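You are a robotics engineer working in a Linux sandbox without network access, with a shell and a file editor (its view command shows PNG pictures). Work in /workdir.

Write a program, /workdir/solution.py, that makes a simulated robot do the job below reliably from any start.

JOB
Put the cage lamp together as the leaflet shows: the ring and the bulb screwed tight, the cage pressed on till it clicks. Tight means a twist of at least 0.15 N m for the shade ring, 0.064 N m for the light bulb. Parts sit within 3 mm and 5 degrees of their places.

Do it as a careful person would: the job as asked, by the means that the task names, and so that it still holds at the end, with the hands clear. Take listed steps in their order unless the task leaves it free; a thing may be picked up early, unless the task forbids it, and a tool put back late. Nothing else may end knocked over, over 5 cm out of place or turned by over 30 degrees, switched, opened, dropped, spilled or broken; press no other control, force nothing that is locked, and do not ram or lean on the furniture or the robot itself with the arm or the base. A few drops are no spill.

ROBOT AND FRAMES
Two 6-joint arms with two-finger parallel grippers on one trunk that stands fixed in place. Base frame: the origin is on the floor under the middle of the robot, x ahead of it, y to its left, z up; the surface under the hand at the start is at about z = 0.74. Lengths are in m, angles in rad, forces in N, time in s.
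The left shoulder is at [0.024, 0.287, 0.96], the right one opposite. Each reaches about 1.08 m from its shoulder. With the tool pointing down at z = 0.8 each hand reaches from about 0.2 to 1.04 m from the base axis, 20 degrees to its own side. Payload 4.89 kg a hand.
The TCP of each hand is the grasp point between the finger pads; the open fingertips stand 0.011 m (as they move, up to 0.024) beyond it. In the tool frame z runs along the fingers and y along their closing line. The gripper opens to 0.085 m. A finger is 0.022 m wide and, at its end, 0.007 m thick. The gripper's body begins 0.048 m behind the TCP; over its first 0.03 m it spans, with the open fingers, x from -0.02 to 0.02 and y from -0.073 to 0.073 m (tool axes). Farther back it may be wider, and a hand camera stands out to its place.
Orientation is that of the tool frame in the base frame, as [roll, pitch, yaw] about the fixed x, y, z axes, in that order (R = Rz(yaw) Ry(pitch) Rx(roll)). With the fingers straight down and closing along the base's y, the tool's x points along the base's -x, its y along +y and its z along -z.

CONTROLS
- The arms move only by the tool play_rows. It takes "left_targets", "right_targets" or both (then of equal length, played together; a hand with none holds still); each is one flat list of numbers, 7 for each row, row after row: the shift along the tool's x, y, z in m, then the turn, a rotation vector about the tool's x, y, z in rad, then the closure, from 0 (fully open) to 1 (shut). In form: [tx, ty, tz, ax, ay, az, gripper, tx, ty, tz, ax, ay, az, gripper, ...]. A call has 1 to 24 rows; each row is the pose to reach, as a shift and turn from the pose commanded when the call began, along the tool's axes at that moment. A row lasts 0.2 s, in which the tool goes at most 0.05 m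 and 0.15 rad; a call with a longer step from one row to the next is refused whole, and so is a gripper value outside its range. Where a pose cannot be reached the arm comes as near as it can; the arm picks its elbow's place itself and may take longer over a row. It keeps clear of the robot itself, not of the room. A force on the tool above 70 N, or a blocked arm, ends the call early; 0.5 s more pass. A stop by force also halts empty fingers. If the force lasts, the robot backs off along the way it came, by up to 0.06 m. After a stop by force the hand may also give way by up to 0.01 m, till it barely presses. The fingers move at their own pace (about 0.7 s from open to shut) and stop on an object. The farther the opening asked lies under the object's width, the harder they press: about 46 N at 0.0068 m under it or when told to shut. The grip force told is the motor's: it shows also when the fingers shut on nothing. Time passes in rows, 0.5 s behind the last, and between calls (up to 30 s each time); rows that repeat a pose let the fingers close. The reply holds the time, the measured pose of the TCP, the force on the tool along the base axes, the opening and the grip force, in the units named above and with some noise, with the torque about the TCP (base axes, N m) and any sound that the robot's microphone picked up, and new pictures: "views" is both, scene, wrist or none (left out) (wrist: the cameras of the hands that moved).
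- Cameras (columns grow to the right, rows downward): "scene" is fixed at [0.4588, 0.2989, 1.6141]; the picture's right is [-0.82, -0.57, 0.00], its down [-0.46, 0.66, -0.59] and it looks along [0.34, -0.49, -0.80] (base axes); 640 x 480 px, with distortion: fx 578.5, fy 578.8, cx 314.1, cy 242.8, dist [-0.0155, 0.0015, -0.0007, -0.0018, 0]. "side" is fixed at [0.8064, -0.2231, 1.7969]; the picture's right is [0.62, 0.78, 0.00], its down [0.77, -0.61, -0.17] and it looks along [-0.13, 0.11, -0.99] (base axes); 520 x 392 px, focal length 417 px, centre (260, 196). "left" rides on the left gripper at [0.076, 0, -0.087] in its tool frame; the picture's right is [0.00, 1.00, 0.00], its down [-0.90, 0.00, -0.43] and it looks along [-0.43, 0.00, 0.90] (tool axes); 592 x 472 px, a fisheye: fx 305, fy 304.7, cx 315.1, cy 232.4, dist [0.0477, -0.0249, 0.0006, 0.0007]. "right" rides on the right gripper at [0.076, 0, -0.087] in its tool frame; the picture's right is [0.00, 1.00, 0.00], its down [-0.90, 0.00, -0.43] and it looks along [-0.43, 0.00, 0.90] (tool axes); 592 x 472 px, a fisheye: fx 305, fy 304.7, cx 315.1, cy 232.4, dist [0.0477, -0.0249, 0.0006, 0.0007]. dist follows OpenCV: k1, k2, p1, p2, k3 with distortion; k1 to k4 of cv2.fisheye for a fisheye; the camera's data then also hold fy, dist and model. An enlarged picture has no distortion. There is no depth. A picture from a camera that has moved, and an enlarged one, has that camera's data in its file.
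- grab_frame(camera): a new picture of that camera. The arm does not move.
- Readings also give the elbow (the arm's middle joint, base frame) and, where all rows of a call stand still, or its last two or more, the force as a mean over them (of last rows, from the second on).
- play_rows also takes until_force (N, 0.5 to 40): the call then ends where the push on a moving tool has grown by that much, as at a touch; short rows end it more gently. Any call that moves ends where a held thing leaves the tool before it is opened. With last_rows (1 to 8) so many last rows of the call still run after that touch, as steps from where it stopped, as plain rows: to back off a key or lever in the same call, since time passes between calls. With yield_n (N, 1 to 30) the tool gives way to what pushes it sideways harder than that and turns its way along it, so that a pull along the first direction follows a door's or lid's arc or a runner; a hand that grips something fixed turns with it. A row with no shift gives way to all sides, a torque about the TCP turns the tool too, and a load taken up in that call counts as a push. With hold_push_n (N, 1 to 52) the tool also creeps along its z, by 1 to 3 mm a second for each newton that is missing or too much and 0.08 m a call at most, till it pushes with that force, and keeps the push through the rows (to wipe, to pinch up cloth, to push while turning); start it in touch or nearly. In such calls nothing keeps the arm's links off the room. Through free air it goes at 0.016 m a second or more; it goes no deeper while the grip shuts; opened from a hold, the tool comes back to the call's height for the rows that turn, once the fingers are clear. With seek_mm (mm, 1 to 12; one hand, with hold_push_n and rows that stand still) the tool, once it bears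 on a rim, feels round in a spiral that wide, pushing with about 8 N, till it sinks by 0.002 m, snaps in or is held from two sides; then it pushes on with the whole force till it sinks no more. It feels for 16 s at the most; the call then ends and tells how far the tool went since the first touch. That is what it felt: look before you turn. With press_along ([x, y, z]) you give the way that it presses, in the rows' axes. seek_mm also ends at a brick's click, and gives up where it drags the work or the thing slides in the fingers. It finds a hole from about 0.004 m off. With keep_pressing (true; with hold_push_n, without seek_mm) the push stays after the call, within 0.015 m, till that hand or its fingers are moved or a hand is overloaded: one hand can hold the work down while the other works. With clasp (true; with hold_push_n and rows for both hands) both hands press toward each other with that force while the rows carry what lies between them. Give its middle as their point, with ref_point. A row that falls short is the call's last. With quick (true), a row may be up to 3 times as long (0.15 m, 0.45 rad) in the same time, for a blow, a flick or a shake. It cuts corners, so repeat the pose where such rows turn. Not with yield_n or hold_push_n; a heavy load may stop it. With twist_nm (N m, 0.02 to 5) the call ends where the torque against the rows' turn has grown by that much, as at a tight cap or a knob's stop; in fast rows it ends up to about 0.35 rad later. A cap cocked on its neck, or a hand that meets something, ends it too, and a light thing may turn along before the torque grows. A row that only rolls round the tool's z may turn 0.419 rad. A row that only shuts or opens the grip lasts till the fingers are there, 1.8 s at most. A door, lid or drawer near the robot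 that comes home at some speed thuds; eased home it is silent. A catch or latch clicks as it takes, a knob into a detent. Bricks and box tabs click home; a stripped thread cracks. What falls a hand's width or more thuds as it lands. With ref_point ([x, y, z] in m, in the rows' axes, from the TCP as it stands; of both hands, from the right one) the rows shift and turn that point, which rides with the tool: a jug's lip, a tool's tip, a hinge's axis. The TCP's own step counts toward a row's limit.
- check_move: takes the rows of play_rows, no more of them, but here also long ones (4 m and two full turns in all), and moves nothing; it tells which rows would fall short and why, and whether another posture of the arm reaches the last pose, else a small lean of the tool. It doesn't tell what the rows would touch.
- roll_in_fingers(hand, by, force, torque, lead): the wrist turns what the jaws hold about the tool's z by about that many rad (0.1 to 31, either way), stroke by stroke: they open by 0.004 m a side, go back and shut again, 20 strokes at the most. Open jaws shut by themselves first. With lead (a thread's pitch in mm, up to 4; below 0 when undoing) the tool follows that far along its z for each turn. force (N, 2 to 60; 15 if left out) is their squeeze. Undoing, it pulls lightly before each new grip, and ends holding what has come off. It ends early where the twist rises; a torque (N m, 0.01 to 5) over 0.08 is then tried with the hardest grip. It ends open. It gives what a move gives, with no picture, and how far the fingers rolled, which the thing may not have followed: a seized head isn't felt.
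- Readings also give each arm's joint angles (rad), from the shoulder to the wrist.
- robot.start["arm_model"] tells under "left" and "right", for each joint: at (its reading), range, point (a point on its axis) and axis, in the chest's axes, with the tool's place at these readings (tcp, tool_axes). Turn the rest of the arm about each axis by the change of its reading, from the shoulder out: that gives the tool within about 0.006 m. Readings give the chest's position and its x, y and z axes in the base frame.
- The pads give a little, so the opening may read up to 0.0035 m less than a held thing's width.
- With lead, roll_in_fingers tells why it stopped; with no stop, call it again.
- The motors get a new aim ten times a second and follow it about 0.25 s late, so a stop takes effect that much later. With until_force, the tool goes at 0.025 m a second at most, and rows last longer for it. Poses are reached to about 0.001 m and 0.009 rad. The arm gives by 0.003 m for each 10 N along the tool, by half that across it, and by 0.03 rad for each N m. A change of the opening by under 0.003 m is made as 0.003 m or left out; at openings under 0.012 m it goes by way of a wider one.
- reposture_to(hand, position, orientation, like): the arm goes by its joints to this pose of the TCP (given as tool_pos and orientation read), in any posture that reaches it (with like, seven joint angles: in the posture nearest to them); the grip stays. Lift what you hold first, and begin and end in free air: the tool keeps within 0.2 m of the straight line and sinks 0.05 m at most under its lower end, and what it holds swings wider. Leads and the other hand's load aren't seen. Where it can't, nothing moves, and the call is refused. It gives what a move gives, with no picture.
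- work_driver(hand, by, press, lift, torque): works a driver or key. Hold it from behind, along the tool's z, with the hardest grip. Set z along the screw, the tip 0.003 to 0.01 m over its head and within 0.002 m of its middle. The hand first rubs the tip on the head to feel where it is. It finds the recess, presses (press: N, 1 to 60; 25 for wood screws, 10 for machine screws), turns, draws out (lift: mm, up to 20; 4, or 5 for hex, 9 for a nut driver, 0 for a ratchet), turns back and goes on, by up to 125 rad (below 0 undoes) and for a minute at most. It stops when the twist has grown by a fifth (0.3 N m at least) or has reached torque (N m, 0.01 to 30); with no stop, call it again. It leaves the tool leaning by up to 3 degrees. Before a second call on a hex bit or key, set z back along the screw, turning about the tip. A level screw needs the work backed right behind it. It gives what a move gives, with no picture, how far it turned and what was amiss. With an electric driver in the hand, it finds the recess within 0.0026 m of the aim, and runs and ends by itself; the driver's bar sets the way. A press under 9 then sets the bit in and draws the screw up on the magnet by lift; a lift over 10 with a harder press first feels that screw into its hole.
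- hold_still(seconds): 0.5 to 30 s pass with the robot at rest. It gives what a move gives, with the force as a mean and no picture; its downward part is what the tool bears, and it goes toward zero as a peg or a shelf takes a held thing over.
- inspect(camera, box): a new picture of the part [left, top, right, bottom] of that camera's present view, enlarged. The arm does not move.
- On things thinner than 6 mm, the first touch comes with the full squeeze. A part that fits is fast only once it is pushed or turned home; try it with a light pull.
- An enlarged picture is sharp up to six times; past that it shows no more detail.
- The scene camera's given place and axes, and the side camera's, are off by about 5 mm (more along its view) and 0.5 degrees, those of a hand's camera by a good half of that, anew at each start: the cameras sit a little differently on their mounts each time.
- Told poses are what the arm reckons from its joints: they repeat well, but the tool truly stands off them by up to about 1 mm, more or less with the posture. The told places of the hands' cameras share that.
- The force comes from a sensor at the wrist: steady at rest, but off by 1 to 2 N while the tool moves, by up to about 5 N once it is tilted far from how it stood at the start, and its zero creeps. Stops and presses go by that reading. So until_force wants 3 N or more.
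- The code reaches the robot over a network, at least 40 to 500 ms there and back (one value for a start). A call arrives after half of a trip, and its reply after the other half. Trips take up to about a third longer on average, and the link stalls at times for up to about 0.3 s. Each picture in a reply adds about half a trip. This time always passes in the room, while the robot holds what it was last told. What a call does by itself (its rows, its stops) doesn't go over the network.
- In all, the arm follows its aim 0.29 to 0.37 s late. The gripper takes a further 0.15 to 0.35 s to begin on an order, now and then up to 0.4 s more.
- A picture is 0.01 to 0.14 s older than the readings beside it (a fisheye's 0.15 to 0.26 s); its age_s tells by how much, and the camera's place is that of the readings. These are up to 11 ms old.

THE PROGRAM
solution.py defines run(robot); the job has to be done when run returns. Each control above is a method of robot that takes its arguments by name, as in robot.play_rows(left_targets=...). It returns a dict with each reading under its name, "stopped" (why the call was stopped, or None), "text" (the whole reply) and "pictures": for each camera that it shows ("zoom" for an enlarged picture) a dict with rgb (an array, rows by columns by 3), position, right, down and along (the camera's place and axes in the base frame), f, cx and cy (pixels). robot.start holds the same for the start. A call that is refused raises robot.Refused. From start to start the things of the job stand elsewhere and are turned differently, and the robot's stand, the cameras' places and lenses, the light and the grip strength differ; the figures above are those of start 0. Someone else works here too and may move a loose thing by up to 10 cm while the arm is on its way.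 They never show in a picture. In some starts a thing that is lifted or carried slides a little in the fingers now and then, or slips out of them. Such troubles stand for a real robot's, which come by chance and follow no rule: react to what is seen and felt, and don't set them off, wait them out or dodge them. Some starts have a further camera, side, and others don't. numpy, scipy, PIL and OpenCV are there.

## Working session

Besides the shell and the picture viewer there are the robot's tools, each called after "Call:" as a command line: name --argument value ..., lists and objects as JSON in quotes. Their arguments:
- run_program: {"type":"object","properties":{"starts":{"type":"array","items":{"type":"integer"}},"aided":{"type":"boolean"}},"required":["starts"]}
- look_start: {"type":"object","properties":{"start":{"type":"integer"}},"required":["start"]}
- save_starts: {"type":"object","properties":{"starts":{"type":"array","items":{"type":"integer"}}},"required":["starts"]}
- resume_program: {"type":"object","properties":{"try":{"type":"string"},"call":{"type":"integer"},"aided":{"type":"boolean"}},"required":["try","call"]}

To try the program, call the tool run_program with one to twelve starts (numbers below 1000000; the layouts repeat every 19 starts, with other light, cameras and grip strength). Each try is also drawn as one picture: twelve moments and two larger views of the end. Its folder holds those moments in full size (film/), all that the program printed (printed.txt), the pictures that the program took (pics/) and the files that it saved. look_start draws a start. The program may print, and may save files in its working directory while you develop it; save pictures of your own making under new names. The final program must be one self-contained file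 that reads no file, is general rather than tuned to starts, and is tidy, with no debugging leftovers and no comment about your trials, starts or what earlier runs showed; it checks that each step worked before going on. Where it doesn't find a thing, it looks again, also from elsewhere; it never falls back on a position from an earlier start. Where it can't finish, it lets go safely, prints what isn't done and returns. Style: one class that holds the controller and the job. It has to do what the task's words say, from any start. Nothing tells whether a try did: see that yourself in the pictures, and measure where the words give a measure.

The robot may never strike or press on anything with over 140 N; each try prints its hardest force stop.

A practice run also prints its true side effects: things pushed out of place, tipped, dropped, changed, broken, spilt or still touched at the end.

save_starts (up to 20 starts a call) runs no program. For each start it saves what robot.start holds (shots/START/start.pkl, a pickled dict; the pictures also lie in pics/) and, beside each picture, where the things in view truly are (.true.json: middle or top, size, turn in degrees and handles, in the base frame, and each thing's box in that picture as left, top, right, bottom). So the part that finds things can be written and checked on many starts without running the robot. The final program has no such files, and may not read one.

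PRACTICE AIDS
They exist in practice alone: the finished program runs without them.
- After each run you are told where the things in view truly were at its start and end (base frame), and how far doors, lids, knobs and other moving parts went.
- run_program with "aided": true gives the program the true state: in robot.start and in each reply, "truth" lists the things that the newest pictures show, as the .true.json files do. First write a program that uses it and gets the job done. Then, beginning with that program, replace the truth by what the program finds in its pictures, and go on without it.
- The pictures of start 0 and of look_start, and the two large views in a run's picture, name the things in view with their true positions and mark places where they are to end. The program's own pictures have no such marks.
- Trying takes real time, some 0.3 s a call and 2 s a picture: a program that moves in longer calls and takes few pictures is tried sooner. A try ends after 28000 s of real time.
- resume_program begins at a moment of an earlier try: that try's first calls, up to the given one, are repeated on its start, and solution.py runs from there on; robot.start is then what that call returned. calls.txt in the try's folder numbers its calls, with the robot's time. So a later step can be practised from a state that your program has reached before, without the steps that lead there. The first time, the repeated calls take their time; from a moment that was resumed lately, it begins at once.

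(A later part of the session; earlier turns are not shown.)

View /workdir/runs/033_start1906/film.png

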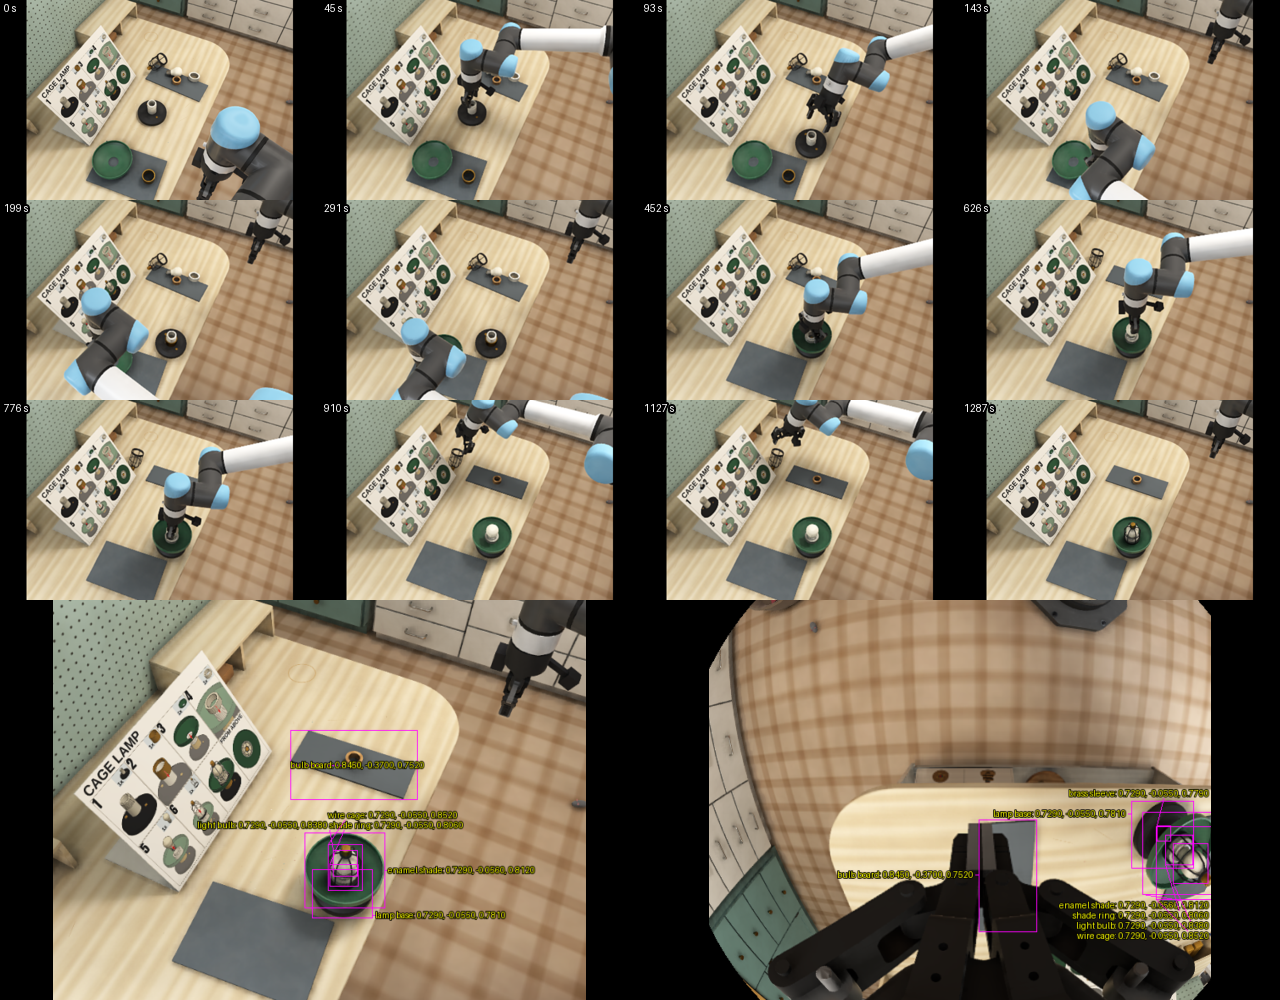

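```bash
cd /workdir && sed -n 520,1000p dev/lamp.py
```

```text
                first, second = first[grazing], second[grazing]
                between = first + (second - first) * first[:, 6:] / (first[:, 6:] - second[:, 6:])
                points.append(between[:, :3])
                normals.append(between[:, 3:6])
        black = np.zeros(sum(map(len, points)), bool)
        if name == "cage":
            middles, ways = self.wires
            across = unit(np.cross(ways, eye - middles))
            points += [middles + WIRE_RADIUS * across, middles - WIRE_RADIUS * across]
            normals += [across, -across]
            black = np.r_[black, np.ones(2 * len(middles), bool)]
        points, normals = pose[0] + np.vstack(points) @ pose[1].T, unit(np.vstack(normals)) @ pose[1].T
        rays = points[:, None] + unit(picture["position"] - points)[:, None] * np.arange(0.002, 0.09, 0.002)[:, None]
        shown = ~self.behind_fingers(picture, points)
        for other, place in {**others, name: pose}.items():
            shown &= self.distance(self.solids[other], place, rays).min(1) > (-0.0007 if other == name else 0.0005)
        pixels = project(picture, points)
        shown &= np.all((pixels > 3) & (pixels < np.array(picture["rgb"].shape[1::-1]) - 4), 1)
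        return points[shown], normals[shown], black[shown]

    def edge_strength(self, picture, points, normals, black, offsets):
        """How strong an edge lies at each offset along each normal, from 0 to 1."""
        if "smooth" not in picture:
            picture["smooth"] = cv2.GaussianBlur(picture["rgb"].astype(np.float32), (0, 0), 0.7)
        spots = points[:, None] + normals[:, None] * offsets[:, None]
        tangents = np.cross(normals, unit(picture["position"] - points))[:, None]
        colours = sum(sample(picture["smooth"], project(picture, spots + s * tangents))
                      for s in (-0.0007, 0, 0.0007)) / 3
        pixel = np.linalg.norm(points - picture["position"], axis=1).mean() / picture["f"]
        step = offsets[1] - offsets[0]
        blur = max(1.0, pixel / step)
        slope = np.gradient(gaussian_filter1d(colours, blur, axis=1), axis=1) * 2 * blur
        level = gaussian_filter1d(colours.mean(2), 6 * blur, axis=1) + 25
        light = slope.mean(2)
        contrast = np.sqrt(light ** 2 + 3 * ((slope - light[..., None]) ** 2).sum(2)) / level
        contrast = np.where(black[:, None], np.maximum(light, 0) / level, contrast)
        return contrast ** 2 / (contrast ** 2 + 0.06 ** 2), contrast

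    def edge_rows(self, name, pose, pictures, others, reach):
        """For all edge points: how each follows a change of pose, and the edges found beside it."""
        offsets = np.linspace(-reach, reach, 81)
        middle = pose[0] + pose[1][:, 2] * MIDDLE[name]
        rows = []
        for picture in pictures:
            points, normals, black = self.outline(name, pose, picture, others)
            if len(points):
                rows.append((np.hstack([normals, np.cross(points - middle, normals)]),
                             *self.edge_strength(picture, points, normals, black, offsets)))
        return ([np.concatenate(column) for column in zip(*rows)] if rows else [np.zeros((0, 6))] * 3) + [offsets]

    @staticmethod
    def nearest_edges(strength, contrast, offsets, width):
        """The offset of the best edge near each point, and its weight."""
        peaks = (contrast[:, 1:-1] >= contrast[:, :-2]) & (contrast[:, 1:-1] > contrast[:, 2:])
        worth = peaks * (strength * contrast ** 0.5)[:, 1:-1] * np.exp(-0.5 * (offsets[1:-1] / width) ** 2)
        rows, best = np.arange(len(worth)), worth.argmax(1) + 1
        before, top, after = (contrast[rows, best + k] for k in (-1, 0, 1))
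        between = np.clip(0.5 * (after - before) / np.maximum(2 * top - before - after, 1e-9), -0.5, 0.5)
        found = offsets[best] + between * (offsets[1] - offsets[0])
        return found, strength[rows, best] * (worth.max(1) > 0) / (1 + (found / width) ** 2) ** 2

    def fit(self, name, pose, pictures, shift, tilt, others=None):
        """Fits a thing's shape to the edges in pictures, from a pose that may be off by about shift and tilt.

        Returns the pose and the share of its outline that lies on edges.
        """
        others = others or {}
        spread = np.r_[np.broadcast_to(shift, 3), np.broadcast_to(tilt, 3)] + 1e-7
        pixel = np.mean([np.linalg.norm(pose[0] - p["position"]) / p["f"] for p in pictures])
        random = np.random.default_rng(0)
        total = np.zeros(6)
        for share in (1.0, 0.5, 0.25):
            reach = max(0.002, 2.5 * share * (spread[:3].max() + 0.03 * spread[3:].max()))
            rows, strength, _, offsets = self.edge_rows(name, pose, pictures, others, reach)
            if len(rows) < 20:
                return pose, 0.0
            strength = gaussian_filter1d(strength, 1.5, axis=1) - 0.7 * gaussian_filter1d(strength, 8, axis=1)
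            mean, scatter = np.zeros(6), np.diag((share * spread) ** 2)
            for count in (1200, 400, 400, 300):
                tries = mean + random.standard_normal((count, 6)) @ np.linalg.cholesky(scatter).T
                cells = np.clip((tries @ rows.T / reach + 1) * 40 + 0.5, 0, 80).astype(int)
                scores = (strength[np.arange(len(rows)), cells].mean(1)
                          - 0.001 * (((total + tries) / spread) ** 2).sum(1))
                best = tries[np.argsort(-scores)[:25]]
                mean, scatter = best[:8].mean(0), np.cov(best.T) + np.diag((0.05 * share * spread) ** 2)
            pose, total = changed(name, pose, mean), total + mean
        for width in (0.001, 0.0007, 0.0005, 0.0005):
            width = max(width, 1.2 * pixel)
            rows, strength, contrast, offsets = self.edge_rows(name, pose, pictures, others, 4 * width)
            if len(rows) < 20:
                return pose, 0.0
            found, weight = self.nearest_edges(strength, contrast, offsets, width)
            prior = (2 * width / spread) ** 2
            change = np.linalg.solve(rows.T * weight @ rows + np.diag(prior), rows.T @ (weight * found) - prior * total)
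            pose, total = changed(name, pose, change), total + change
        return pose, float(weight.mean())

    def calibrate(self, hand, pictures, base):
        """Finds how a hand's camera sits on its mount from views of the socket. Returns the base's pose and the fit."""
        spread = np.array([0.003] * 3 + [0.005] * 3 + [0.01] * 3)
        rims = []
        for picture in pictures:
            pose, score = self.fit("base", base, [picture], 0.004, 0.004)
            rims.append((pose[0] + UP * SOCKET_TOP - picture["position"]) @ picture["axes"] if score > 0.3 else None)
        pairs = [(picture, rim) for picture, rim in zip(pictures, rims) if rim is not None]

        def misses(x):
            off = [(base[0] + x[6:] + UP * SOCKET_TOP - self.mounted(picture, x[:6])["position"]) @ picture["axes"]
                   - rim for picture, rim in pairs]
            flat = [o - 0.8 * unit(rim) * np.dot(o, unit(rim)) for o, (_, rim) in zip(off, pairs)]
            return np.r_[np.ravel(flat) / 0.0002, x / spread]

        best = least_squares(misses, np.zeros(9), x_scale=spread, loss="soft_l1").x
        miss = np.abs(misses(best)[:-9]).max() * 0.0002 if len(pairs) >= len(pictures) - 1 else np.inf
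        return best[:6], (base[0] + best[6:], base[1]), miss

    # ------------------------------------------------------ finding things

    def in_view(self, picture, points):
        pixels = project(picture, points)
        inside = np.all((pixels > 2) & (pixels < np.array(picture["rgb"].shape[1::-1]) - 3), -1)
        ahead = unit(points - picture["position"]) @ picture["axes"][:, 2] > 0.55
        return inside & ahead & ~self.behind_fingers(picture, points)

    def colours(self, picture):
        """Maps of how well each pixel matches each colour, judged against the colour of the table top."""
        if "colours" not in picture:
            red, green, blue = np.log(picture["rgb"].astype(np.float32) + 6).transpose(2, 0, 1)
            tones = cv2.GaussianBlur(np.dstack([(red + green + blue) / 3, red - blue, green - (red + blue) / 2]),
                                     (0, 0), 0.6)
            spots = GRID[28:100:2, ::2].reshape(-1, 3) + UP * self.table
            spots = spots[self.in_view(picture, spots) & (np.abs(spots[:, 1] - picture["position"][1]) < 0.25)]
            seen = sample(tones, project(picture, spots))
            tones -= np.median(seen[seen[:, 0] > np.median(seen[:, 0])], 0)
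            wood = (tones[..., 0] > -0.65) & (np.abs(tones[..., 1] - 0.05) < 0.15) & (np.abs(tones[..., 2]) < 0.018)
            near = cv2.GaussianBlur(np.dstack([tones, np.ones_like(red)]) * wood[..., None], (0, 0), 22)
            light, warm, green = (tones - near[..., :3] / (near[..., 3:] + 0.03)).transpose(2, 0, 1)
            hue = warm + 4 * green
            hollow = cv2.morphologyEx(light, cv2.MORPH_BLACKHAT, np.ones((11, 11), np.uint8))
            picture["colours"] = {
                "white": expit((-hue - 0.11) / 0.025) * expit((light + 0.4) / 0.07),
                "brass": expit((warm - 0.28) / 0.05) * expit((green - 0.055) / 0.015),
                "wood": expit((warm - 0.22) / 0.04) * expit((light + 1.0) / 0.1),
                "green": expit((green - 0.12) / 0.03) * expit((-warm - 0.12) / 0.05),
                "black": expit((-light - 1.05) / 0.1),
                "wire": cv2.dilate(np.clip(hollow / 0.5, 0, 1) * expit((-light - 0.6) / 0.1),
                                   np.ones((3, 3), np.uint8)),
                "bare": expit((hue + 0.16) / 0.02) * expit((light + 0.6) / 0.05) * expit((0.25 - warm) / 0.03)
                * expit((green + 0.024) / 0.003),
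            }
        return picture["colours"]

    def share(self, picture, colour, points):
        """The share of points, along their last axis but one, that show a colour."""
        return sample(self.colours(picture)[colour], project(picture, points)).mean(-1)

    def body_marks(self, name):
        """Marks that tell the way a thing points: (colour, points in its own frame, weight)."""
        if name == "cage":
            return [("wire", circle(0.0305, 0.0045, np.arange(24) * np.pi / 12), 0.5), ("wire", self.wires[0], 0.7),
                    ("wire", circle(0.042, np.array([[0.01], [0.04], [0.07]]), [0, np.pi]).reshape(-1, 3), -0.4)]
        if name == "bulb":
            spots, ways = along(PROFILES[name][0][1:], 0.004)
            inside, outside = (spots + gap * ways[:, ::-1] * [1, -1] for gap in (-0.0025, 0.0035))
            inside = circle(inside[:, :1], inside[:, 1:], [0, np.pi]).reshape(-1, 3)
            outside = circle(outside[:, :1], outside[:, 1:], [0, np.pi]).reshape(-1, 3)
            return [("white", inside[inside[:, 2] > 0.027], 1.2), ("white", outside, -1.2),
                    ("bare", inside[inside[:, 2] < 0.022], -0.1)]
        return []

    def guesses(self, name, picture, rests):
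        """Likely poses of a thing in a wide view, each with its worth."""
        key, circles = MARKS[name]
        found = []
        for tilt, height in rests:
            spots = GRID.reshape(-1, 3) + UP * (self.table + height)
            spots = spots[self.in_view(picture, spots)]
            spots = spots[self.leaflet_distance(spots) > 0]
            worth = np.zeros(len(spots))
            for colour, radius, rise, weight in circles:
                worth += weight * self.share(picture, colour, spots[:, None] + circle(radius, rise, DOZEN))
                spots, worth = spots[worth > 0.15], worth[worth > 0.15]
            rays = unit(spots - picture["position"])
            if name != "cage":
                worth[self.leaflet_distance(spots - rays * height / rays[:, 2:]) < 0] -= 0.5
            sights = spots[:, None] + rays[:, None] * np.arange(-0.25, 0.01, 0.005)[:, None]
            worth[self.leaflet_distance(sights[:, :-2]).min(1) < 0] -= 2
            for other in self.things.keys() & {"base", "sleeve"} - {name}:
                if name not in self.on_lamp:
                    worth[self.distance(self.solids[other], self.things[other], sights).min(1) < 0.002] -= 0.5
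            yaws = np.arange(0, 2 * np.pi, 0.07) if tilt else np.zeros(1)
            turns = turn(UP * yaws[:, None]) @ turn([0, tilt, 0]) @ turn(UP * np.pi / 2)
            for k in np.argsort(-worth)[:20]:
                feet = spots[k] - turns[:, :, 2] * key
                total = np.full(len(yaws), worth[k])
                for colour, points, weight in self.body_marks(name):
                    total += weight * self.share(picture, colour, feet[:, None] + points @ turns.transpose(0, 2, 1))
                found.append((float(total.max()), (feet[total.argmax()], turns[total.argmax()])))
        return found

    def blob_worth(self, name, picture, keys):
        """How well a picture shows a part's colour round each key point, and none of it farther out."""
        colour, _, inner, outer = BLOBS[name]
        rounds = circle(1.0, 0.0, DOZEN) @ axes(keys - picture["position"], heading(0)).transpose(0, 2, 1)
        return self.share(picture, colour, keys[:, None] + inner * rounds) \
            - 0.7 * self.share(picture, colour, keys[:, None] + outer * rounds)

    def over_views(self, name, pictures, keys, judge):
        """Key points judged in all pictures that show them: the mean, less their way from the last known place."""
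        total, count = np.zeros(len(keys)), np.full(len(keys), 0.1)
        for picture in pictures:
            shown = self.in_view(picture, keys)
            if shown.any():
                total[shown] += judge(picture, shown)
            count += shown
        return total / count - np.linalg.norm((keys - self.strays[name])[:, :2], axis=1)

    def cover(self, picture, points):
        """Which pixels lie within the outline of a group of points."""
        mask = np.zeros(picture["rgb"].shape[:2], np.uint8)
        if self.in_view(picture, points).any():
            cv2.fillConvexPoly(mask, cv2.convexHull(np.round(project(picture, points)).astype(np.int32)), 1)
        return mask > 0

    def without_known(self, name, picture):
        """The picture with the map of a part's colour cleared of what is known to be something else."""
        colour, maps, others = BLOBS[name][0], self.colours(picture), self.around(name)
        tones = maps[colour].copy()
        if colour == "white" and "shade" in others:
            bowl = self.cover(picture, others["shade"][0] + circle(0.072, 0.037, np.arange(24) * np.pi / 12))
            tones[bowl] = ((1 - maps["green"]) * (1 - maps["black"]))[bowl]
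        for other, pose in others.items():
            if any(mark[0] == colour for mark in MARKS[other][1]):
                points = part_balls(other, pose)[:, :3]
                if other == "base":
                    points = points[points[:, 2] > pose[0][2] + max(0.025, *self.on_lamp.values())]
                tones[self.cover(picture, points)] = 0
        if self.leaflet is not None:
            foot, rotation, half = self.leaflet
            face = np.array([(0.37 * rise, side, rise) for rise in (0, 0.14, 0.27)
                             for side in np.linspace(-half, half, 7)])
            tones[self.cover(picture, foot + face @ rotation.T)] = 0
        return dict(picture, colours={**maps, colour: tones})

    def stray_guesses(self, name, wide_views):
        """Likely poses of a part that may lie any way up, also on other things, each with its worth."""
        colour, key = BLOBS[name][:2]
        pictures = [self.without_known(name, view) for view in wide_views]
        balls = part_balls(name, (-key * UP, np.eye(3)))[::3]
        marks = self.body_marks(name) or [(colour, balls[:, :3] * 0.93 + UP * key, 1.0)]
        keys = (GRID[::2, ::2, None] + UP * (self.table + np.arange(0.01, 0.18, 0.008))[:, None]).reshape(-1, 3)
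        gap = np.min(self.room(np.zeros((1, 4)), keys, np.eye(3), [name]), 0)
        keys = keys[(gap > 0) & (gap < np.linalg.norm(balls[:, :3], axis=1).max())
                    & (self.leaflet_distance(keys) > 0.02)]
        worth = self.over_views(name, pictures, keys,
                                lambda picture, shown: self.blob_worth(name, picture, keys[shown]))
        keys, ways = keys[np.argsort(-worth)[:100]], np.zeros((100, 3))

        def judge(picture, shown):
            turns = axes(ways[shown], np.cross(ways[shown], keys[shown] - picture["position"])).transpose(0, 2, 1)
            return self.blob_worth(name, picture, keys[shown]) + sum(
                weight * self.share(picture, tone, keys[shown, None] + (points - UP * key) @ turns)
                for tone, points, weight in marks)

        random = np.random.default_rng(0)
        for spread in (0.3, 0.3, 0.15, 0.08):
            keys, ways = np.repeat(keys, 30, 0), np.repeat(ways, 30, 0)
            keys = keys + random.normal(0, 0.012 * spread, keys.shape)
            ways = unit(ways + random.normal(0, spread, keys.shape))
            if name in TUBES:
                ways *= np.sign(ways[:, 2:])
            support = np.min(self.room(balls, keys, axes(ways, heading(0)), [name]), 0)
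            worth = self.over_views(name, pictures, keys, judge) - 30 * np.maximum(np.abs(support + 0.002) - 0.006, 0)
            order = np.argsort(-worth)
            kinds = np.unique(np.round(np.c_[keys / 0.03, ways / 0.3])[order], axis=0, return_index=True)[1]
            best = order[np.sort(kinds)[:100]]
            keys, ways, worth = keys[best], ways[best], worth[best]
        return [(value, (at - way * key, axes(way, heading(0))), [p for p in pictures if self.in_view(p, at)])
                for value, at, way in zip(worth, keys, ways) if value > LEAST_STRAY_WORTH]

    def likeliest(self, name, guesses):
        """The few best guesses that differ from one another, and from a place where the thing was sought in vain."""
        kept = []
        for _, pose, views in sorted(guesses, key=lambda guess: -guess[0]):
            others = [other for other, _ in kept] + ([self.doubted[name]] if name in self.doubted else [])
            same = any(np.linalg.norm(p[0] - pose[0]) < 0.025 and p[1][:, 2] @ pose[1][:, 2] > 0.95 for p in others)
            if not same and len(kept) < (5 if pose[1][2, 2] > 0.99 else 4):
                kept.append((pose, views))
        return kept

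    def fit_in_full(self, name, pose, pictures, tilt):
        """A fit whose score is lowered where other things would hide much of the outline."""
        others = self.around(name)
        pose, score = self.fit(name, pose, pictures, 0.004, tilt, others)
        shown, whole = (sum(len(self.outline(name, pose, p, hiding)[0]) for p in pictures) for hiding in (others, {}))
        return pose, score * min(1.0, 1.4 * shown / max(whole, 1))

    def is_stray(self, name):
        """Whether a loose part has been handled or missed, so that it may lie any way up."""
        return name in self.strays and name not in self.on_lamp

    def recognise(self, name, wide_views, close_views=(), rests=None):
        """The pose of a thing in these pictures, or None."""
        found = [(worth, pose, [view]) for view in wide_views
                 for worth, pose in self.guesses(name, view, rests or RESTS[name]) if worth > LEAST_WORTH[name]]
        if close_views:
            found.append((max([guess[0] for guess in found], default=0), self.things[name], close_views))
        guesses = self.likeliest(name, found)
        if self.is_stray(name):
            guesses += self.likeliest(name, self.stray_guesses(name, wide_views))
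        tilt = 0.12 if self.is_stray(name) or name in STARTS else 0.02
        fits = [self.fit_in_full(name, start, close_views or views, tilt)
                for pose, views in guesses for start in starts(name, pose)]
        pose, score = max(fits, key=lambda fit: fit[1], default=(None, 0.0))
        if score < LEAST_SCORE[name]:
            return None
        return flipped(name, pose) if name in TUBES and pose[1][2, 2] < 0 else pose

    def around(self, name):
        """The known things that may hide a thing."""
        others = dict(self.things)
        if self.held:
            others[self.held["name"]] = self.held_pose()
        others.pop(name, None)
        return others

    def leaflet_distance(self, points):
        """How far points lie outside the leaflet, which stands as a tent."""
        if self.leaflet is None:
            return np.ones(points.shape[:-1])
        foot, rotation, half = self.leaflet
        back, side, rise = np.moveaxis((points - foot) @ rotation, -1, 0)
        beyond = np.stack([0.94 * (np.abs(back - 0.1) - 0.1) + 0.34 * rise, np.abs(side) - half, rise - 0.27])
        return np.linalg.norm(np.maximum(beyond, 0), axis=0) + np.minimum(beyond.max(0), 0)

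    def map_table(self, pictures):
        """Finds the bare parts of the table and the leaflet's foot in wide views."""
        spots = GRID + UP * self.table
        nearest = np.argmin([np.linalg.norm(spots - p["position"], axis=2) + ~self.in_view(p, spots)
                             for p in pictures], 0)
        bare, white = (np.choose(nearest, [self.share(p, colour, spots[:, :, None]) * self.in_view(p, spots)
                                           for p in pictures]) > 0.5 for colour in ("bare", "white"))
        self.note_bare(cv2.medianBlur(bare.astype(np.uint8), 5))
        paper = cv2.morphologyEx((white & (GRID[..., 0] > 0.9)).astype(np.uint8), cv2.MORPH_CLOSE,
                                 np.ones((3, 3), np.uint8))
        _, labels, stats, _ = cv2.connectedComponentsWithStats(paper)
        large = np.isin(labels, 1 + np.flatnonzero(stats[1:, cv2.CC_STAT_AREA] > 200))
        front = spots[large.argmax(0), np.arange(large.shape[1])][large.any(0)]
        if len(front) > 25:
            lines = [(heading(yaw) @ spot, yaw) for yaw in np.arange(-0.5, 0.5, 0.01) for spot in front[::4]]
            offset, yaw = max(lines, key=lambda line: np.sum(np.abs(front @ heading(line[1]) - line[0]) < GRID_STEP))
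            ends = front[np.abs(front @ heading(yaw) - offset) < 2 * GRID_STEP][[0, -1]]
            seen = np.linalg.norm(ends[1] - ends[0]) / 2
            self.leaflet = (ends.mean(0) - 0.004 * heading(yaw), turn(UP * yaw),
                            max(seen, LEAFLET_WIDTH - seen) + 0.004)

    # ------------------------------------------------------------ planning

    def room(self, balls, places, tools, skip=()):
        """With balls carried to each pose: their gap to the nearest thing, and their height over table and boards."""
        points = places[..., None, :] + balls[:, :3] @ np.swapaxes(tools, -1, -2)
        gap = self.leaflet_distance(points)
        for name, pose in self.things.items():
            if name not in skip:
                gap = np.minimum(gap, self.distance(self.hulls[name], pose, points))
        return (gap - balls[:, 3]).min(-1), (points[..., 2] - self.floor(points) - balls[:, 3]).min(-1)

    def floor(self, points):
        """The height of the table, or of a board where one may lie, under points."""
        cells = np.round((points - GRID[0, 0])[..., :2] / GRID_STEP).astype(int)
        cells = np.clip(cells, 0, np.array(GRID.shape[:2]) - 1)
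        return self.table + BOARD * (self.bare[cells[..., 0], cells[..., 1]] < 0.012)

    def reaches(self, hand, place, tool, spare=0.1):
        """Whether the arm reaches a pose with its wrist and forearm clear of everything."""
        joints = self.solve(hand, place, tool, spare)
        if joints is None:
            return False
        elbow, first, second = self.forward(hand, joints)[3][3:6]
        balls = np.c_[np.vstack([np.linspace(elbow, first, 6), second]), np.full(7, 0.065)]
        return min(self.room(balls, np.zeros(3), np.eye(3))) > 0.01

    def held_pose(self):
        return compose(self.pose(self.hand), self.held["pose"])

    def load_balls(self):
        """Balls that cover the working hand and what it holds."""
        balls = hand_balls(self.reading[self.hand + "_width"])
        return np.vstack([balls, part_balls(self.held["name"], self.held["pose"])]) if self.held else balls

    def carry_low(self, toward):
        """Carries the held part level toward a place as far as the way is free, so that a fall would be short."""
        start, tool = self.pose(self.hand)
        line = np.linspace(start, np.r_[toward[:2], start[2]], 40)
        gap, height = self.room(self.load_balls(), line, tool)
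        open_way = np.minimum.accumulate(np.minimum(gap, height)) > 0.01
        part = line[:, None] + part_balls(self.held["name"], self.held["pose"])[:, :3] @ tool.T
        off_lamp = np.linalg.norm((part - self.things["base"][0])[..., :2], axis=2).min(1) > 0.12
        for k in np.flatnonzero(open_way & off_lamp & (gap > 0.02))[::-1]:
            if self.reaches(self.hand, line[k], tool):
                self.move(self.hand, line[k], step=0.02)
                break

    def travel(self, place, tool, sag=0.0):
        """Takes the working hand to a pose over whatever stands between, no higher than it has to.

        The load may hang lower than thought by sag; the pose then need only be met that nearly.
        """
        hand, balls = self.hand, self.load_balls()
        start = self.pose(hand)[0]
        tools = self.swing(hand, place, tool)
        line = np.linspace(start, place, len(tools))
        for height in np.arange(line[:, 2].min(), 1.15, 0.01):
            line[:, 2] = np.maximum(np.linspace(max(start[2], height), max(place[2], height), len(tools)), height)
            if np.min(self.room(balls, line - sag * UP, tools)) > 0.012:
                break
        legs = [(line[0], tools[0])] if line[0, 2] > start[2] + 0.002 else []
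        legs += [(line[-1], tool)] if line[-1, 2] > place[2] + 0.002 else []
        for at, to in legs + [(place, tool)]:
            if self.move(hand, at, to)["stopped"]:
                break
        at, now = self.pose(hand)
        if np.linalg.norm(at - place) > 0.005 + sag or not np.allclose(now, tool, atol=0.05):
            raise RuntimeError(f"the {hand} hand didn't get where it was sent")

    def grips(self, name, pose):
        """All grips on a part that keep clear of other things, the best first."""
        found = []
        for (radius, height), width, leans, backs, extra in GRIPS[name]:
            rolls = np.arange(0, 2 * np.pi - 0.01, np.pi / 24)
            roll, lean, side, back = (v.ravel() for v in np.meshgrid(rolls, leans, (-1, 1), backs))
            z = -circle(np.sin(lean), np.cos(lean), roll)
            y = side[:, None] * UP if width == FOOT_RING else circle(side, 0.0, roll + np.pi / 2)
            tools = pose[1] @ np.stack([np.cross(y, z), y, z], -1)
            places = pose[0] + (circle(radius, height, roll + np.pi / 2) - back[:, None] * z) @ pose[1].T
            tilt = np.arccos(np.clip(-tools[:, 2, 2], -1, 1))
            in_sight = tools @ unit(CAMERA_PLACE) @ pose[1][:, 2] < (0.45 if name == "bulb" else 0.85)
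            direct = (lean < MOST_LEAN) & in_sight & (extra == 0)
            cost = extra + 30 * back + 0.01 * tools[:, 0, 0] + tilt ** 2 + np.where(direct, lean ** 2, 3 + tilt ** 2)
            if name == "cage":
                cost += 0.4 + 0.4 * np.cos(6 * roll)
            body = (part_balls(name, pose)[:, :3] - places[:, None]) @ tools
            fits = (tilt < 1.2) & (np.cos(6 * roll) < -0.9) if width == FOOT_RING else tilt < 0.95
            fits &= ~np.any((body[..., 2] < -0.045) & (np.abs(body[..., 0]) < 0.023), 1)
            places, tools, cost, direct = (v[fits] for v in (places, tools, cost, direct))
            shut = self.room(hand_balls(width), places, tools, [name])
            for slack in (0.018, 0.009):
                balls = hand_balls(width + slack)
                gap, low = np.min([shut] + [self.room(balls, places - way * tools[:, :, 2], tools, [name])
                                            for way in (0, 0.02, STAND_OFF)], 0)
                total = cost + 0.4 * (slack < 0.01) + 80 * np.maximum(0.008 - gap, 0)
                found += [dict(cost=total[k], place=places[k], tool=tools[k], width=width, opening=width + slack,
                               direct=direct[k]) for k in np.flatnonzero((gap > 0.002) & (low > 0.002))]
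        return sorted(found, key=lambda grip: grip["cost"])

    def choose_grip(self, name, pose):
        """The best grip that a hand reaches and, unless it is only for turning the part round, can put on the lamp."""
        hands = sorted(HANDS, key=lambda hand: np.linalg.norm(pose[0] - self.shoulder(hand)))
        grips = [grip for grip in self.grips(name, pose) if not self.has_failed(grip)]
        for hand in hands:
            for grip in grips:
                place, tool = grip["place"], grip["tool"]
                if not self.reaches(hand, place, tool):
                    continue
                if any(self.solve(hand, place + by, tool, 0.05) is None for by in (-STAND_OFF * tool[:, 2], 0.04 * UP)):
                    continue
                if name != "base" and grip["direct"]:
                    if self.turn_on_lamp(hand, name, compose(inverse((place, tool)), pose), grip["width"]) is None:
                        continue
                return dict(grip, hand=hand)
        return None

    def has_failed(self, grip):
        return any(np.linalg.norm(grip["place"] - place) < 0.008 and angle_between(grip["tool"][:, 2], tool[:, 2]) < 0.2
                   and abs(grip["tool"][:, 1] @ tool[:, 1]) > 0.97 for place, tool in self.failed_grips)

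    def turn_on_lamp(self, hand, name, held, width):
        """How to turn a held part about the upright so that the hand can put it on the lamp; None if no way does."""
        foot = self.things["base"][0]
        turns = turn(UP * np.arange(0, 2 * np.pi, np.pi / 12)[:, None])
        tools = turns @ held[1].T
```

```bash
cd /workdir && sed -n 1000,1495p dev/lamp.py
```

```text
        tools = turns @ held[1].T
        places = foot + UP * LOOSE[name] - tools @ held[0]
        balls = hand_balls(width + 0.014)
        gap = np.min([self.room(balls, places - way * tools[:, :, 2], tools, self.on_lamp)[0] for way in (0, 0.05)], 0)
        gap = np.minimum(gap, self.room(balls, places, tools)[0] + 0.01)
        out = self.outward(hand, foot)
        now = self.pose(hand)[1]
        cost = (places - 0.24 * tools[:, :, 2] - foot) @ out * 8 + 40 * np.maximum(0.02 - gap, 0)
        cost -= 0.1 * (tools * now).sum((1, 2))
        for k in np.argsort(cost):
            top = places[k] + UP * (HOVER[name][0] - LOOSE[name] + 0.015)
            if gap[k] > 0.005 and self.reaches(hand, places[k], tools[k], 0.25) \
                    and self.reaches(hand, top, tools[k], 0.15):
                return turns[k]
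        return None

    def note_bare(self, bare):
        """Keeps, for each cell of the grid, how far the table is bare round it."""
        self.bare = cv2.distanceTransform(bare.astype(np.uint8), cv2.DIST_L2, 5) * GRID_STEP

    def work_place(self):
        """The nearest place for the base where it stands flat, both arms reach it and the parts leave room."""
        spots = GRID + UP * self.table
        cost = np.linalg.norm(spots - self.things["base"][0], axis=2) + 200 * np.maximum(0.074 - self.bare, 0)
        cost += 50 * np.maximum(0.72 - spots[..., 0], 0) + 20 * np.maximum(0.16 - self.leaflet_distance(spots), 0)
        for hand in HANDS:
            cost += 10 * np.maximum(np.linalg.norm((spots - self.shoulder(hand))[..., :2], axis=2) - 0.82, 0)
        for name in self.things.keys() - self.on_lamp.keys():
            gap = self.distance(self.hulls[name], self.things[name], spots + 0.03 * UP)
            cost += 4 * np.maximum((0.1 if name in ("sleeve", "shade") else 0.16) - gap, 0)
        return spots.reshape(-1, 3)[cost.argmin()]

    def resting_pose(self):
        """A pose on the table for the held part, from which it can be taken again for the lamp."""
        hand, name = self.hand, self.held["name"]
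        if name in TUBES and self.held["pose"][1][2, 2] > 0:
            self.held["pose"] = flipped(name, self.held["pose"])
        foot, rotation = self.held_pose()
        lying = self.held["pose"][1][2, 2] > -0.6 if name in TUBES else rotation[2, 2] < 0.8 or name == "bulb"
        tilt = LYING[name] if lying else 0.0
        rotation = turn(unit(np.cross(UP, rotation[:, 2])) * tilt) @ upright(rotation)
        behind = rotation[:, 2] if lying else -rotation @ self.held["pose"][1][2]
        balls = np.vstack([hand_balls(self.held["width"] + 0.014), part_balls(name, self.held["pose"])])
        spots = GRID[::5, ::5].reshape(-1, 3) + UP * self.table
        cost = np.linalg.norm(spots - foot, axis=1) + 2 * np.maximum(0.06 - self.bare[::5, ::5].ravel(), 0)
        cost += 3 * np.maximum(np.linalg.norm((spots - self.shoulder(hand))[:, :2], axis=1) - 0.78, 0)
        cost += 3 * np.maximum(np.abs(spots[:, 1]) - 0.38, 0) + 10 * np.maximum(0.72 - spots[:, 0], 0)
        gap = self.room(np.array([[0, 0, 0.03, 0.0]]), spots, np.eye(3))[0]
        cost += 3 * np.maximum(0.1 - gap, 0)
        for k in np.argsort(cost)[:40]:
            for yaw in (2.2, -2.2, 2.6, -2.6, 1.7, -1.7):
                way = turn(UP * yaw) @ self.outward(hand, spots[k])
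                turned = turn_between(unit(behind * [1, 1, 0]), way) @ rotation
                pose = (spots[k] - turned[:, 2] * MIDDLE[name], turned)
                pose = (pose[0] + UP * (self.floor(spots[k]) - part_balls(name, pose)[:, 2].min()), turned)
                place, tool = compose(pose, inverse(self.held["pose"]))
                if self.room(balls, place, tool)[0] > 0.012 and self.reaches(hand, place, tool) \
                        and self.reaches(hand, place - STAND_OFF * tool[:, 2], tool):
                    grip = self.choose_grip(name, pose)
                    if grip and (grip["direct"] or name in TUBES and grip["cost"] < 6):
                        return pose
        raise RuntimeError(f"there is no room to put the {name} down")

    # ------------------------------------------------------------- looking

    def use(self, hand):
        """Makes a hand the working one, once the other is out of the way."""
        if self.hand not in (hand, None):
            self.park()
        self.hand = hand

    def park(self):
        if self.hand:
            self.travel(np.array([0.56, self.shoulder(self.hand)[1], 1.02]), pointing_down())

    def look_at(self, middle, yaw, distance=0.24):
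        """Brings the working hand's camera over a point, leaning the tool as far as reach and room demand."""
        out = self.outward(self.hand, middle)
        for lean in np.arange(0, 0.9, 0.1):
            tool = turn(np.cross(out, UP) * lean) @ axes(-UP, -turn(UP * yaw) @ out)
            place = middle - tool @ (CAMERA_PLACE + distance * unit([-0.25, 0, 1]))
            if self.room(hand_balls(FULL_OPENING), place, tool)[0] > 0.02 \
                    and self.reaches(self.hand, place, tool, 0.15):
                return self.travel(place, tool)
        raise RuntimeError("a thing lies out of reach")

    def note(self, pictures, names):
        """Brings the places of loose things up to date from wide views."""
        for name in sorted(names, key=self.is_stray):
            pose = self.recognise(name, pictures)
            if pose is not None and np.linalg.norm(pose[0] - self.things.get(name, pose)[0]) < FARTHEST_MOVE:
                self.things[name] = pose
        if "bulb" in names and "bulb" in self.things and self.things["bulb"][1][2, 2] > 0.9:
            self.things["holder"] = (self.things["bulb"][0], np.eye(3))

    def loose(self):
        return [name for name in PROFILES if name not in self.on_lamp and not (self.held and name == self.held["name"])]

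    def survey(self):
        """Looks over the table until the lamp and all loose parts are found."""
        wanted = {"base", *self.loose()} - {"holder"}
        for name in self.loose():
            self.things.pop(name, None)
        found_lamp = False
        for x, y, z, lean, yaw in SURVEY_VIEWS:
            pictures = []
            for hand, side in zip(HANDS, (1, -1)):
                self.hand = hand
                self.set_opening(hand, FULL_OPENING)
                self.travel(np.array([x, side * y, z]), turn([0, -lean, 0]) @ pointing_down(-side * yaw))
                pictures.append(self.wide_view(hand))
                if y < 0.25:
                    self.park()
            if not self.bare.any():
                self.map_table(pictures)
            found_lamp = found_lamp or self.find_lamp(pictures)
            self.note(pictures, [name for name in self.loose() if name not in self.things])
            if found_lamp and wanted <= self.things.keys():
                break
        self.things, self.doubted = {**self.doubted, **self.things}, {}
        for self.hand in HANDS:
            self.park()
        self.hand = None
        if "base" not in self.things:
            raise RuntimeError("the base isn't in sight")

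    def set_lamp(self, foot):
        for name, height in self.on_lamp.items():
            rotation = self.things[name][1] if name in self.things else np.eye(3)
            self.things[name] = (foot + UP * height, upright(rotation))

    def find_lamp(self, pictures):
        """Finds the lamp, as far as it is built, in wide views."""
        name = "shade" if "shade" in self.on_lamp else "base"
        known = self.things
        self.things = {other: pose for other, pose in known.items() if other not in self.on_lamp}
        pose = self.recognise(name, pictures, rests=[(0, SEAT[name] + MARKS[name][0])])
        self.things = known
        if pose is not None:
            self.set_lamp(np.r_[pose[0][:2], self.table])
        return pose is not None

    def view_of(self, name, pose):
        return self.close_view(self.hand, middle_of(name, pose), VIEW[name][1])

    def locate(self, name):
        """Finds a loose thing exactly, from close by, and notes anew where the others round it lie."""
        for _ in range(3):
            if name not in self.things:
                break
            key = middle_of(name, self.things[name])
            self.use(min(HANDS, key=lambda hand: np.linalg.norm(key - self.shoulder(hand))))
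            self.set_opening(self.hand, FULL_OPENING)
            wide, close = [], []
            for yaw in (-0.8, 0.8) if name in STARTS or self.is_stray(name) else (0,):
                self.look_at(key, yaw)
                wide.append(self.wide_view(self.hand))
                close.append(self.view_of(name, self.things[name]))
            pose = self.recognise(name, wide, close)
            if pose is not None and np.linalg.norm(middle_of(name, pose) - key) < 0.02:
                self.things[name] = pose
                self.note(wide, [other for other in self.things.keys() - {name, *self.on_lamp}
                                 if np.linalg.norm(self.things[other][0] - key) < 0.25])
                return pose
            self.note(wide, [name])
            if np.linalg.norm(middle_of(name, self.things[name]) - key) < 0.005:
                self.doubted[name] = self.things.pop(name)
        self.strays.setdefault(name, GRID.mean((0, 1)))
        raise RuntimeError(f"the {name} isn't in sight")

    def refit(self, name, pose, shift, tilt):
        """Fits a thing anew in a close view from where the hand is, with a wider search if it fits badly."""
        views, others = [self.view_of(name, pose)], self.around(name)
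        best, score = self.fit(name, pose, views, shift, tilt, others)
        for start in starts(name, pose):
            if score < LEAST_SCORE[name] + 0.15:
                other, worth = self.fit(name, start, views, 0.006, 0.15, others)
                if worth > score + 0.04:
                    best, score = other, worth
        if score < LEAST_SCORE[name]:
            raise RuntimeError(f"the {name} is no longer where it was")
        return best

    def sight_lamp(self):
        """Finds the lamp's axis exactly, by the socket or, once that is covered, by the ring."""
        name = "ring" if "bulb" in self.on_lamp else "base"
        pose = self.things[name]
        picture = self.close_view(self.hand, self.things["base"][0] + UP * 0.075, 0.04)
        for _ in range(2):
            pose, score = self.fit(name, pose, [picture], [0.003, 0.003, 0.001], 0.002, self.around(name))
            self.set_lamp(pose[0] - UP * self.on_lamp[name])
        if score < 0.27:
            raise RuntimeError("the lamp is no longer where it was")
        return self.things["base"][0]

    def sight_held(self):
        """Finds how the held part sits in the fingers."""
        pose = self.refit(self.held["name"], self.held_pose(), 0.003, 0.06)
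        self.held["pose"] = compose(inverse(self.pose(self.hand)), pose)

    def calibrate_camera(self, hand):
        """Looks at the socket from all round to learn how a hand's camera sits."""
        self.use(hand)
        self.set_opening(hand, FULL_OPENING)
        top = self.things["base"][0] + UP * SOCKET_TOP
        out = self.outward(hand, top)
        pictures = []
        for yaw, height, lean, way in CALIBRATION_VIEWS:
            tool = turn(np.cross(turn(UP * way) @ out, UP) * lean) @ axes(-UP, -turn(UP * yaw) @ out)
            self.travel(top - height * tool[:, 2], tool)
            pictures.append(self.close_view(hand, top, 0.035))
        mount, base, miss = self.calibrate(hand, pictures, self.things["base"])
        if miss > 0.001:
            raise RuntimeError(f"the {hand} camera's views of the socket don't agree")
        self.mount[hand], self.table = mount, base[0][2]
        self.set_lamp(base[0])

    # ------------------------------------------------------------ handling

    def take_hold(self, name, place, tool, width):
        """Goes in on a part from the stand-off, shuts the fingers and checks what they hold."""
        hand = self.hand
        self.move(hand, place - np.dot(place - self.pose(hand)[0], tool[:, 2]) * tool[:, 2], tool)
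        if self.move(hand, place, tool, step=0.005, until_force=6)["stopped"]:
            raise RuntimeError(f"the fingers met something on their way to the {name}")
        self.move(hand, place, tool)
        self.set_opening(hand, 0.0)
        self.move(hand, settle=2)
        found = self.reading[hand + "_width"]
        if not width - (0.009 if name == "cage" else 0.003) < found < width + 0.003:
            raise RuntimeError(f"the fingers didn't find the {name}")
        return found

    def let_go(self):
        """Opens the fingers a little and draws the hand back along its axis."""
        hand, self.held = self.hand, None
        self.set_opening(hand, min(self.reading[hand + "_width"] + 0.014, FULL_OPENING))
        self.shift(hand, -STAND_OFF * self.pose(hand)[1][:, 2], step=0.02)

    def pick(self, name, pose):
        """Picks a loose thing up. Returns whether the grip is fit for putting it on the lamp."""
        grip = self.choose_grip(name, pose)
        if grip is None:
            raise RuntimeError(f"no grip reaches the {name}")
        self.use(grip["hand"])
        self.set_opening(self.hand, grip["opening"])
        place, tool, seen = grip["place"], grip["tool"], pose
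        self.travel(place - STAND_OFF * tool[:, 2], tool)
        for away in (STAND_OFF, STAND_OFF / 2):
            self.move(self.hand, place - away * tool[:, 2], tool, step=0.005, until_force=6)
            seen = self.refit(name, seen, 0.002, 0.02)
            place = compose(seen, compose(inverse(pose), (grip["place"], tool)))[0]
            if np.linalg.norm(place - grip["place"]) > 0.008 or angle_between(seen[1][:, 2], pose[1][:, 2]) > 0.2:
                raise RuntimeError(f"the {name} has moved")
        self.failed_grips.append((place, tool))
        self.strays[name] = place
        width = self.take_hold(name, place, tool, grip["width"])
        self.held = dict(name=name, width=width, pose=compose(inverse(self.pose(self.hand)), seen), origin=seen)
        del self.things[name]
        self.shift(self.hand, UP * (0.01 if name == "base" else 0.03), step=0.01)
        self.sight_held()
        self.failed_grips.clear()
        return grip["direct"]

    def put_down(self, pose, sag=0.0):
        """Sets the held thing on the table by touch; it may hang lower than thought by sag."""
        name = self.held["name"]
        place, tool = compose(pose, inverse(self.held["pose"]))
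        if name == "base":
            self.move(self.hand, place + UP * 0.01, tool, step=0.015)
        else:
            self.travel(place + UP * (0.02 + sag), tool, sag)
        if not self.move(self.hand, place - UP * 0.025, tool, step=0.002, until_force=4)["stopped"]:
            raise RuntimeError(f"the {name} found no support")
        self.things[name] = self.held_pose()
        self.let_go()

    def line_up(self, height, rotation):
        """Brings the held part over the lamp's axis, upright and at this height."""
        for _ in range(4):
            self.sight_held()
            pose = (self.sight_lamp() + UP * height, rotation)
            foot, now = self.held_pose()
            place, tool = compose((pose[0], upright(now)), inverse(self.held["pose"]))
            self.move(self.hand, place, tool, step=0.01)
            if np.linalg.norm((foot - pose[0])[:2]) < 0.001 and angle_between(now[:, 2], UP) < 0.025:
                break

    def insert(self):
        """Carries the held part to the lamp and lowers it into place. Returns False if a ring misses the thread."""
        hand, name = self.hand, self.held["name"]
        rotation = self.turn_on_lamp(hand, name, self.held["pose"], self.held["width"])
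        if rotation is None:
            raise RuntimeError(f"the {name} can't be put on in this grip")
        place, tool = compose((self.things["base"][0] + UP * HOVER[name][0], rotation), inverse(self.held["pose"]))
        self.carry_low(place)
        self.shift(hand, UP * max(place[2] - self.pose(hand)[0][2], 0), step=0.02)
        self.travel(place, tool)
        for height in HOVER[name][:-1]:
            self.line_up(height, rotation)
        for _ in range(3):
            above = self.held_pose()[0][2] - self.things["base"][0][2]
            if self.shift(hand, UP * (HOVER[name][-1] - above), step=0.005, until_force=6)["stopped"]:
                break
            self.line_up(HOVER[name][-1], rotation)
            self.shift(hand, UP * (ENTRY[name] + 0.005 - HOVER[name][-1]), step=0.01)
            self.shift(hand, UP * (LOOSE[name] - 0.006 - ENTRY[name] - 0.005), step=0.002, until_force=5)
            above = self.held_pose()[0][2] - self.things["base"][0][2]
            if name == "ring" and above < LOOSE[name] - 0.0045:
                return False
            if above < LOOSE[name] + 0.004:
                self.things[name], self.on_lamp[name] = self.held_pose(), above
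                self.set_lamp(self.things["base"][0])
                self.let_go()
                return True
        raise RuntimeError(f"the {name} doesn't go onto the lamp")

    def turn_over(self):
        """Passes the held ring to the other hand, which takes it from its other end."""
        giver, held = self.hand, self.held
        taker, side = HANDS[giver == "left"], np.sign(self.shoulder(giver)[1])
        self.travel(HAND_OVER, axes(heading(-side), -UP))
        self.sight_held()
        pose = flipped(held["name"], self.held_pose())
        (_, height), width = GRIPS[held["name"]][0][:2]
        across = self.pose(giver)[1][:, 1]
        place, tool = pose[0] + pose[1][:, 2] * height, axes(-pose[1][:, 2], across * np.sign(across[0]))
        self.hand, self.held = taker, None
        try:
            self.set_opening(taker, width + 0.018)
            self.travel(place - 2 * STAND_OFF * tool[:, 2], tool)
            width = self.take_hold(held["name"], place, tool, width)
        except RuntimeError:
            self.let_go()
            self.hand, self.held = giver, held
            raise
        self.hand = giver
        self.let_go()
        self.use(taker)
        self.held = dict(held, width=width, pose=compose(inverse(self.pose(taker)), pose))
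        self.sight_held()

    def check_seat(self, name):
        """Looks whether a part sits straight on the lamp; if it doesn't, it counts as loose again."""
        foot = self.things["base"][0]
        self.on_lamp.pop(name, None)
        pose = self.things[name] = self.refit(name, self.things[name], [0.001, 0.001, 0.003], 0.03)
        off = pose[0] - foot
        if np.linalg.norm(off[:2]) > 0.004 or off[2] > LOOSE[name] + 0.004 or angle_between(pose[1][:, 2], UP) > 0.09:
            raise RuntimeError(f"the {name} sits askew")
        self.on_lamp[name] = off[2] if name in TWIST else LOOSE[name]
        self.set_lamp(foot)

    def over_lamp(self, height, opening):
        """Brings the hand upright over the lamp, and finds the lamp's axis."""
        self.use(self.hand or "right")
        foot = self.things["base"][0]
        self.set_opening(self.hand, opening)
        self.travel(foot + UP * (height + 0.05), axes(-UP, -self.outward(self.hand, foot)))
        return self.sight_lamp()

    def twist(self):
        return self.reading[self.hand + "_torque"][2]

    def stroke(self, name, zero):
        """Turns a gripped part down its thread as far as the wrist goes. Returns whether it came tight."""
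        hand = self.hand
        for _ in range(25):
            if self.joints(hand)[6] > 2.4:
                break
            if self.roll(hand, 2.5 - self.joints(hand)[6], 0.1, hold_push_n=8, twist_nm=0.06)["stopped"]:
                for _ in range(20):
                    self.roll(hand, 0.02, 0.02, hold_push_n=12)
                    if self.twist() - zero > TWIST[name]:
                        return True
                    if self.twist() - zero < 0.03:
                        break
        return False

    # ------------------------------------------------------------- the job

    def place_base(self):
        """Stands the base where both hands can work on it."""
        foot = self.locate("base")[0]
        self.note_bare((self.bare > 0) | (np.linalg.norm((GRID - foot)[..., :2], axis=2) < 0.078))
        spot = self.work_place()
        if np.linalg.norm((spot - foot)[:2]) > 0.015:
            self.pick("base", self.things["base"])
            self.put_down((spot, upright(self.held_pose()[1])))
            self.set_lamp(np.r_[self.things["base"][0][:2], self.table])

    def put_on(self, name):
        """Puts a loose part on the lamp, turning it round on the table first if it lies the wrong way."""
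        if name in self.on_lamp:
            return
        for _ in range(4):
            if self.pick(name, self.locate(name)):
                break
            self.put_down(self.resting_pose())
        else:
            raise RuntimeError(f"the {name} still lies the wrong way round")
        if not self.insert():
            self.turn_over()
            if not self.insert():
                raise RuntimeError(f"the {name} misses the thread either way up")
        self.check_seat(name)

    def screw(self, name):
        """Screws a part down, stroke by stroke, until it is tight."""
        self.put_on(name)
        (_, height), width = GRIPS[name][0][:2]
        height += 0.002
        foot = self.over_lamp(self.on_lamp[name] + height, width + 0.014)
        self.check_seat(name)
        hand = self.hand
        for _ in range(9):
            self.roll(hand, -2.8 - self.joints(hand)[6], 0.4)
            place, tool = foot + UP * (self.on_lamp[name] + height), axes(-UP, self.pose(hand)[1][:, 0])
            self.move(hand, np.r_[place[:2], self.pose(hand)[0][2]], tool)
            zero = self.twist()
            self.take_hold(name, place, tool, width)
            self.move(hand, settle=4, hold_push_n=8)
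            start = self.pose(hand)[0][2]
            tight = self.stroke(name, zero)
            self.on_lamp[name] += self.pose(hand)[0][2] - start
            self.set_lamp(foot)
            if tight:
                break
            self.set_opening(hand, width + 0.012)
        self.let_go()
        self.check_seat(name)
        if not tight or self.on_lamp[name] > SEAT[name] + 0.003:
            raise RuntimeError(f"the {name} doesn't screw home")

    def press_cage(self):
        """Presses on the cage's knob with the shut fingertips, harder and harder, until it clicks."""
        self.put_on("cage")
        foot = self.over_lamp(LOOSE["cage"] + CAGE_TOP, FULL_OPENING)
        self.check_seat("cage")
        hand = self.hand
        place = foot + UP * (LOOSE["cage"] + CAGE_TOP + fingertip(0.0))
        self.set_opening(hand, 0.0)
        self.move(hand, place + UP * 0.012)
        if not self.move(hand, place - UP * 0.008, step=0.002, until_force=4)["stopped"]:
            raise RuntimeError("the fingers didn't find the cage's knob")
        for force in (15, 25, 35, 45, 52):
            self.move(hand, settle=8, hold_push_n=force)
            if self.clicked:
                break
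        self.shift(hand, UP * STAND_OFF, step=0.02)
        if not self.clicked:
            raise RuntimeError("the cage doesn't click")

    def free_hand(self):
        """Puts back what the working hand holds, and draws it clear."""
        if self.held:
            self.shift(self.hand, UP * (0.0 if self.held["name"] == "base" else 0.03), step=0.01)
            self.put_down(self.held["origin"], sag=0.04)
        elif self.hand:
            self.let_go()

    def attempt(self, step, *arguments):
        """Does a step; after a mishap it frees the hand, looks the table over and tries again."""
        for tried in range(TRIES):
            try:
                if tried:
                    self.free_hand()
                if tried or not self.things:
                    self.survey()
                step(*arguments)
                return True
            except (RuntimeError, self.robot.Refused) as trouble:
                print(f"Trouble: {trouble}.")
        return False

    def assemble(self):
        steps = [("standing the base within reach", self.place_base),
                 ("setting up the right camera", self.calibrate_camera, "right"),
                 ("setting up the left camera", self.calibrate_camera, "left"),
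                 ("putting on the sleeve", self.put_on, "sleeve"),
                 ("putting on the shade", self.put_on, "shade"),
                 ("screwing on the ring", self.screw, "ring"),
                 ("screwing in the bulb", self.screw, "bulb"),
                 ("pressing on the cage", self.press_cage)]
        while steps and self.attempt(*steps[0][1:]):
            steps.pop(0)
        for leave in ([self.free_hand] if steps else []) + [self.park]:
            try:
                leave()
            except (RuntimeError, self.robot.Refused) as trouble:
                print(f"Trouble: {trouble}.")
        print("Not done: " + ", ".join(step[0] for step in steps) + "." if steps else "The lamp is put together.")


def run(robot):
    LampAssembler(robot).assemble()
```

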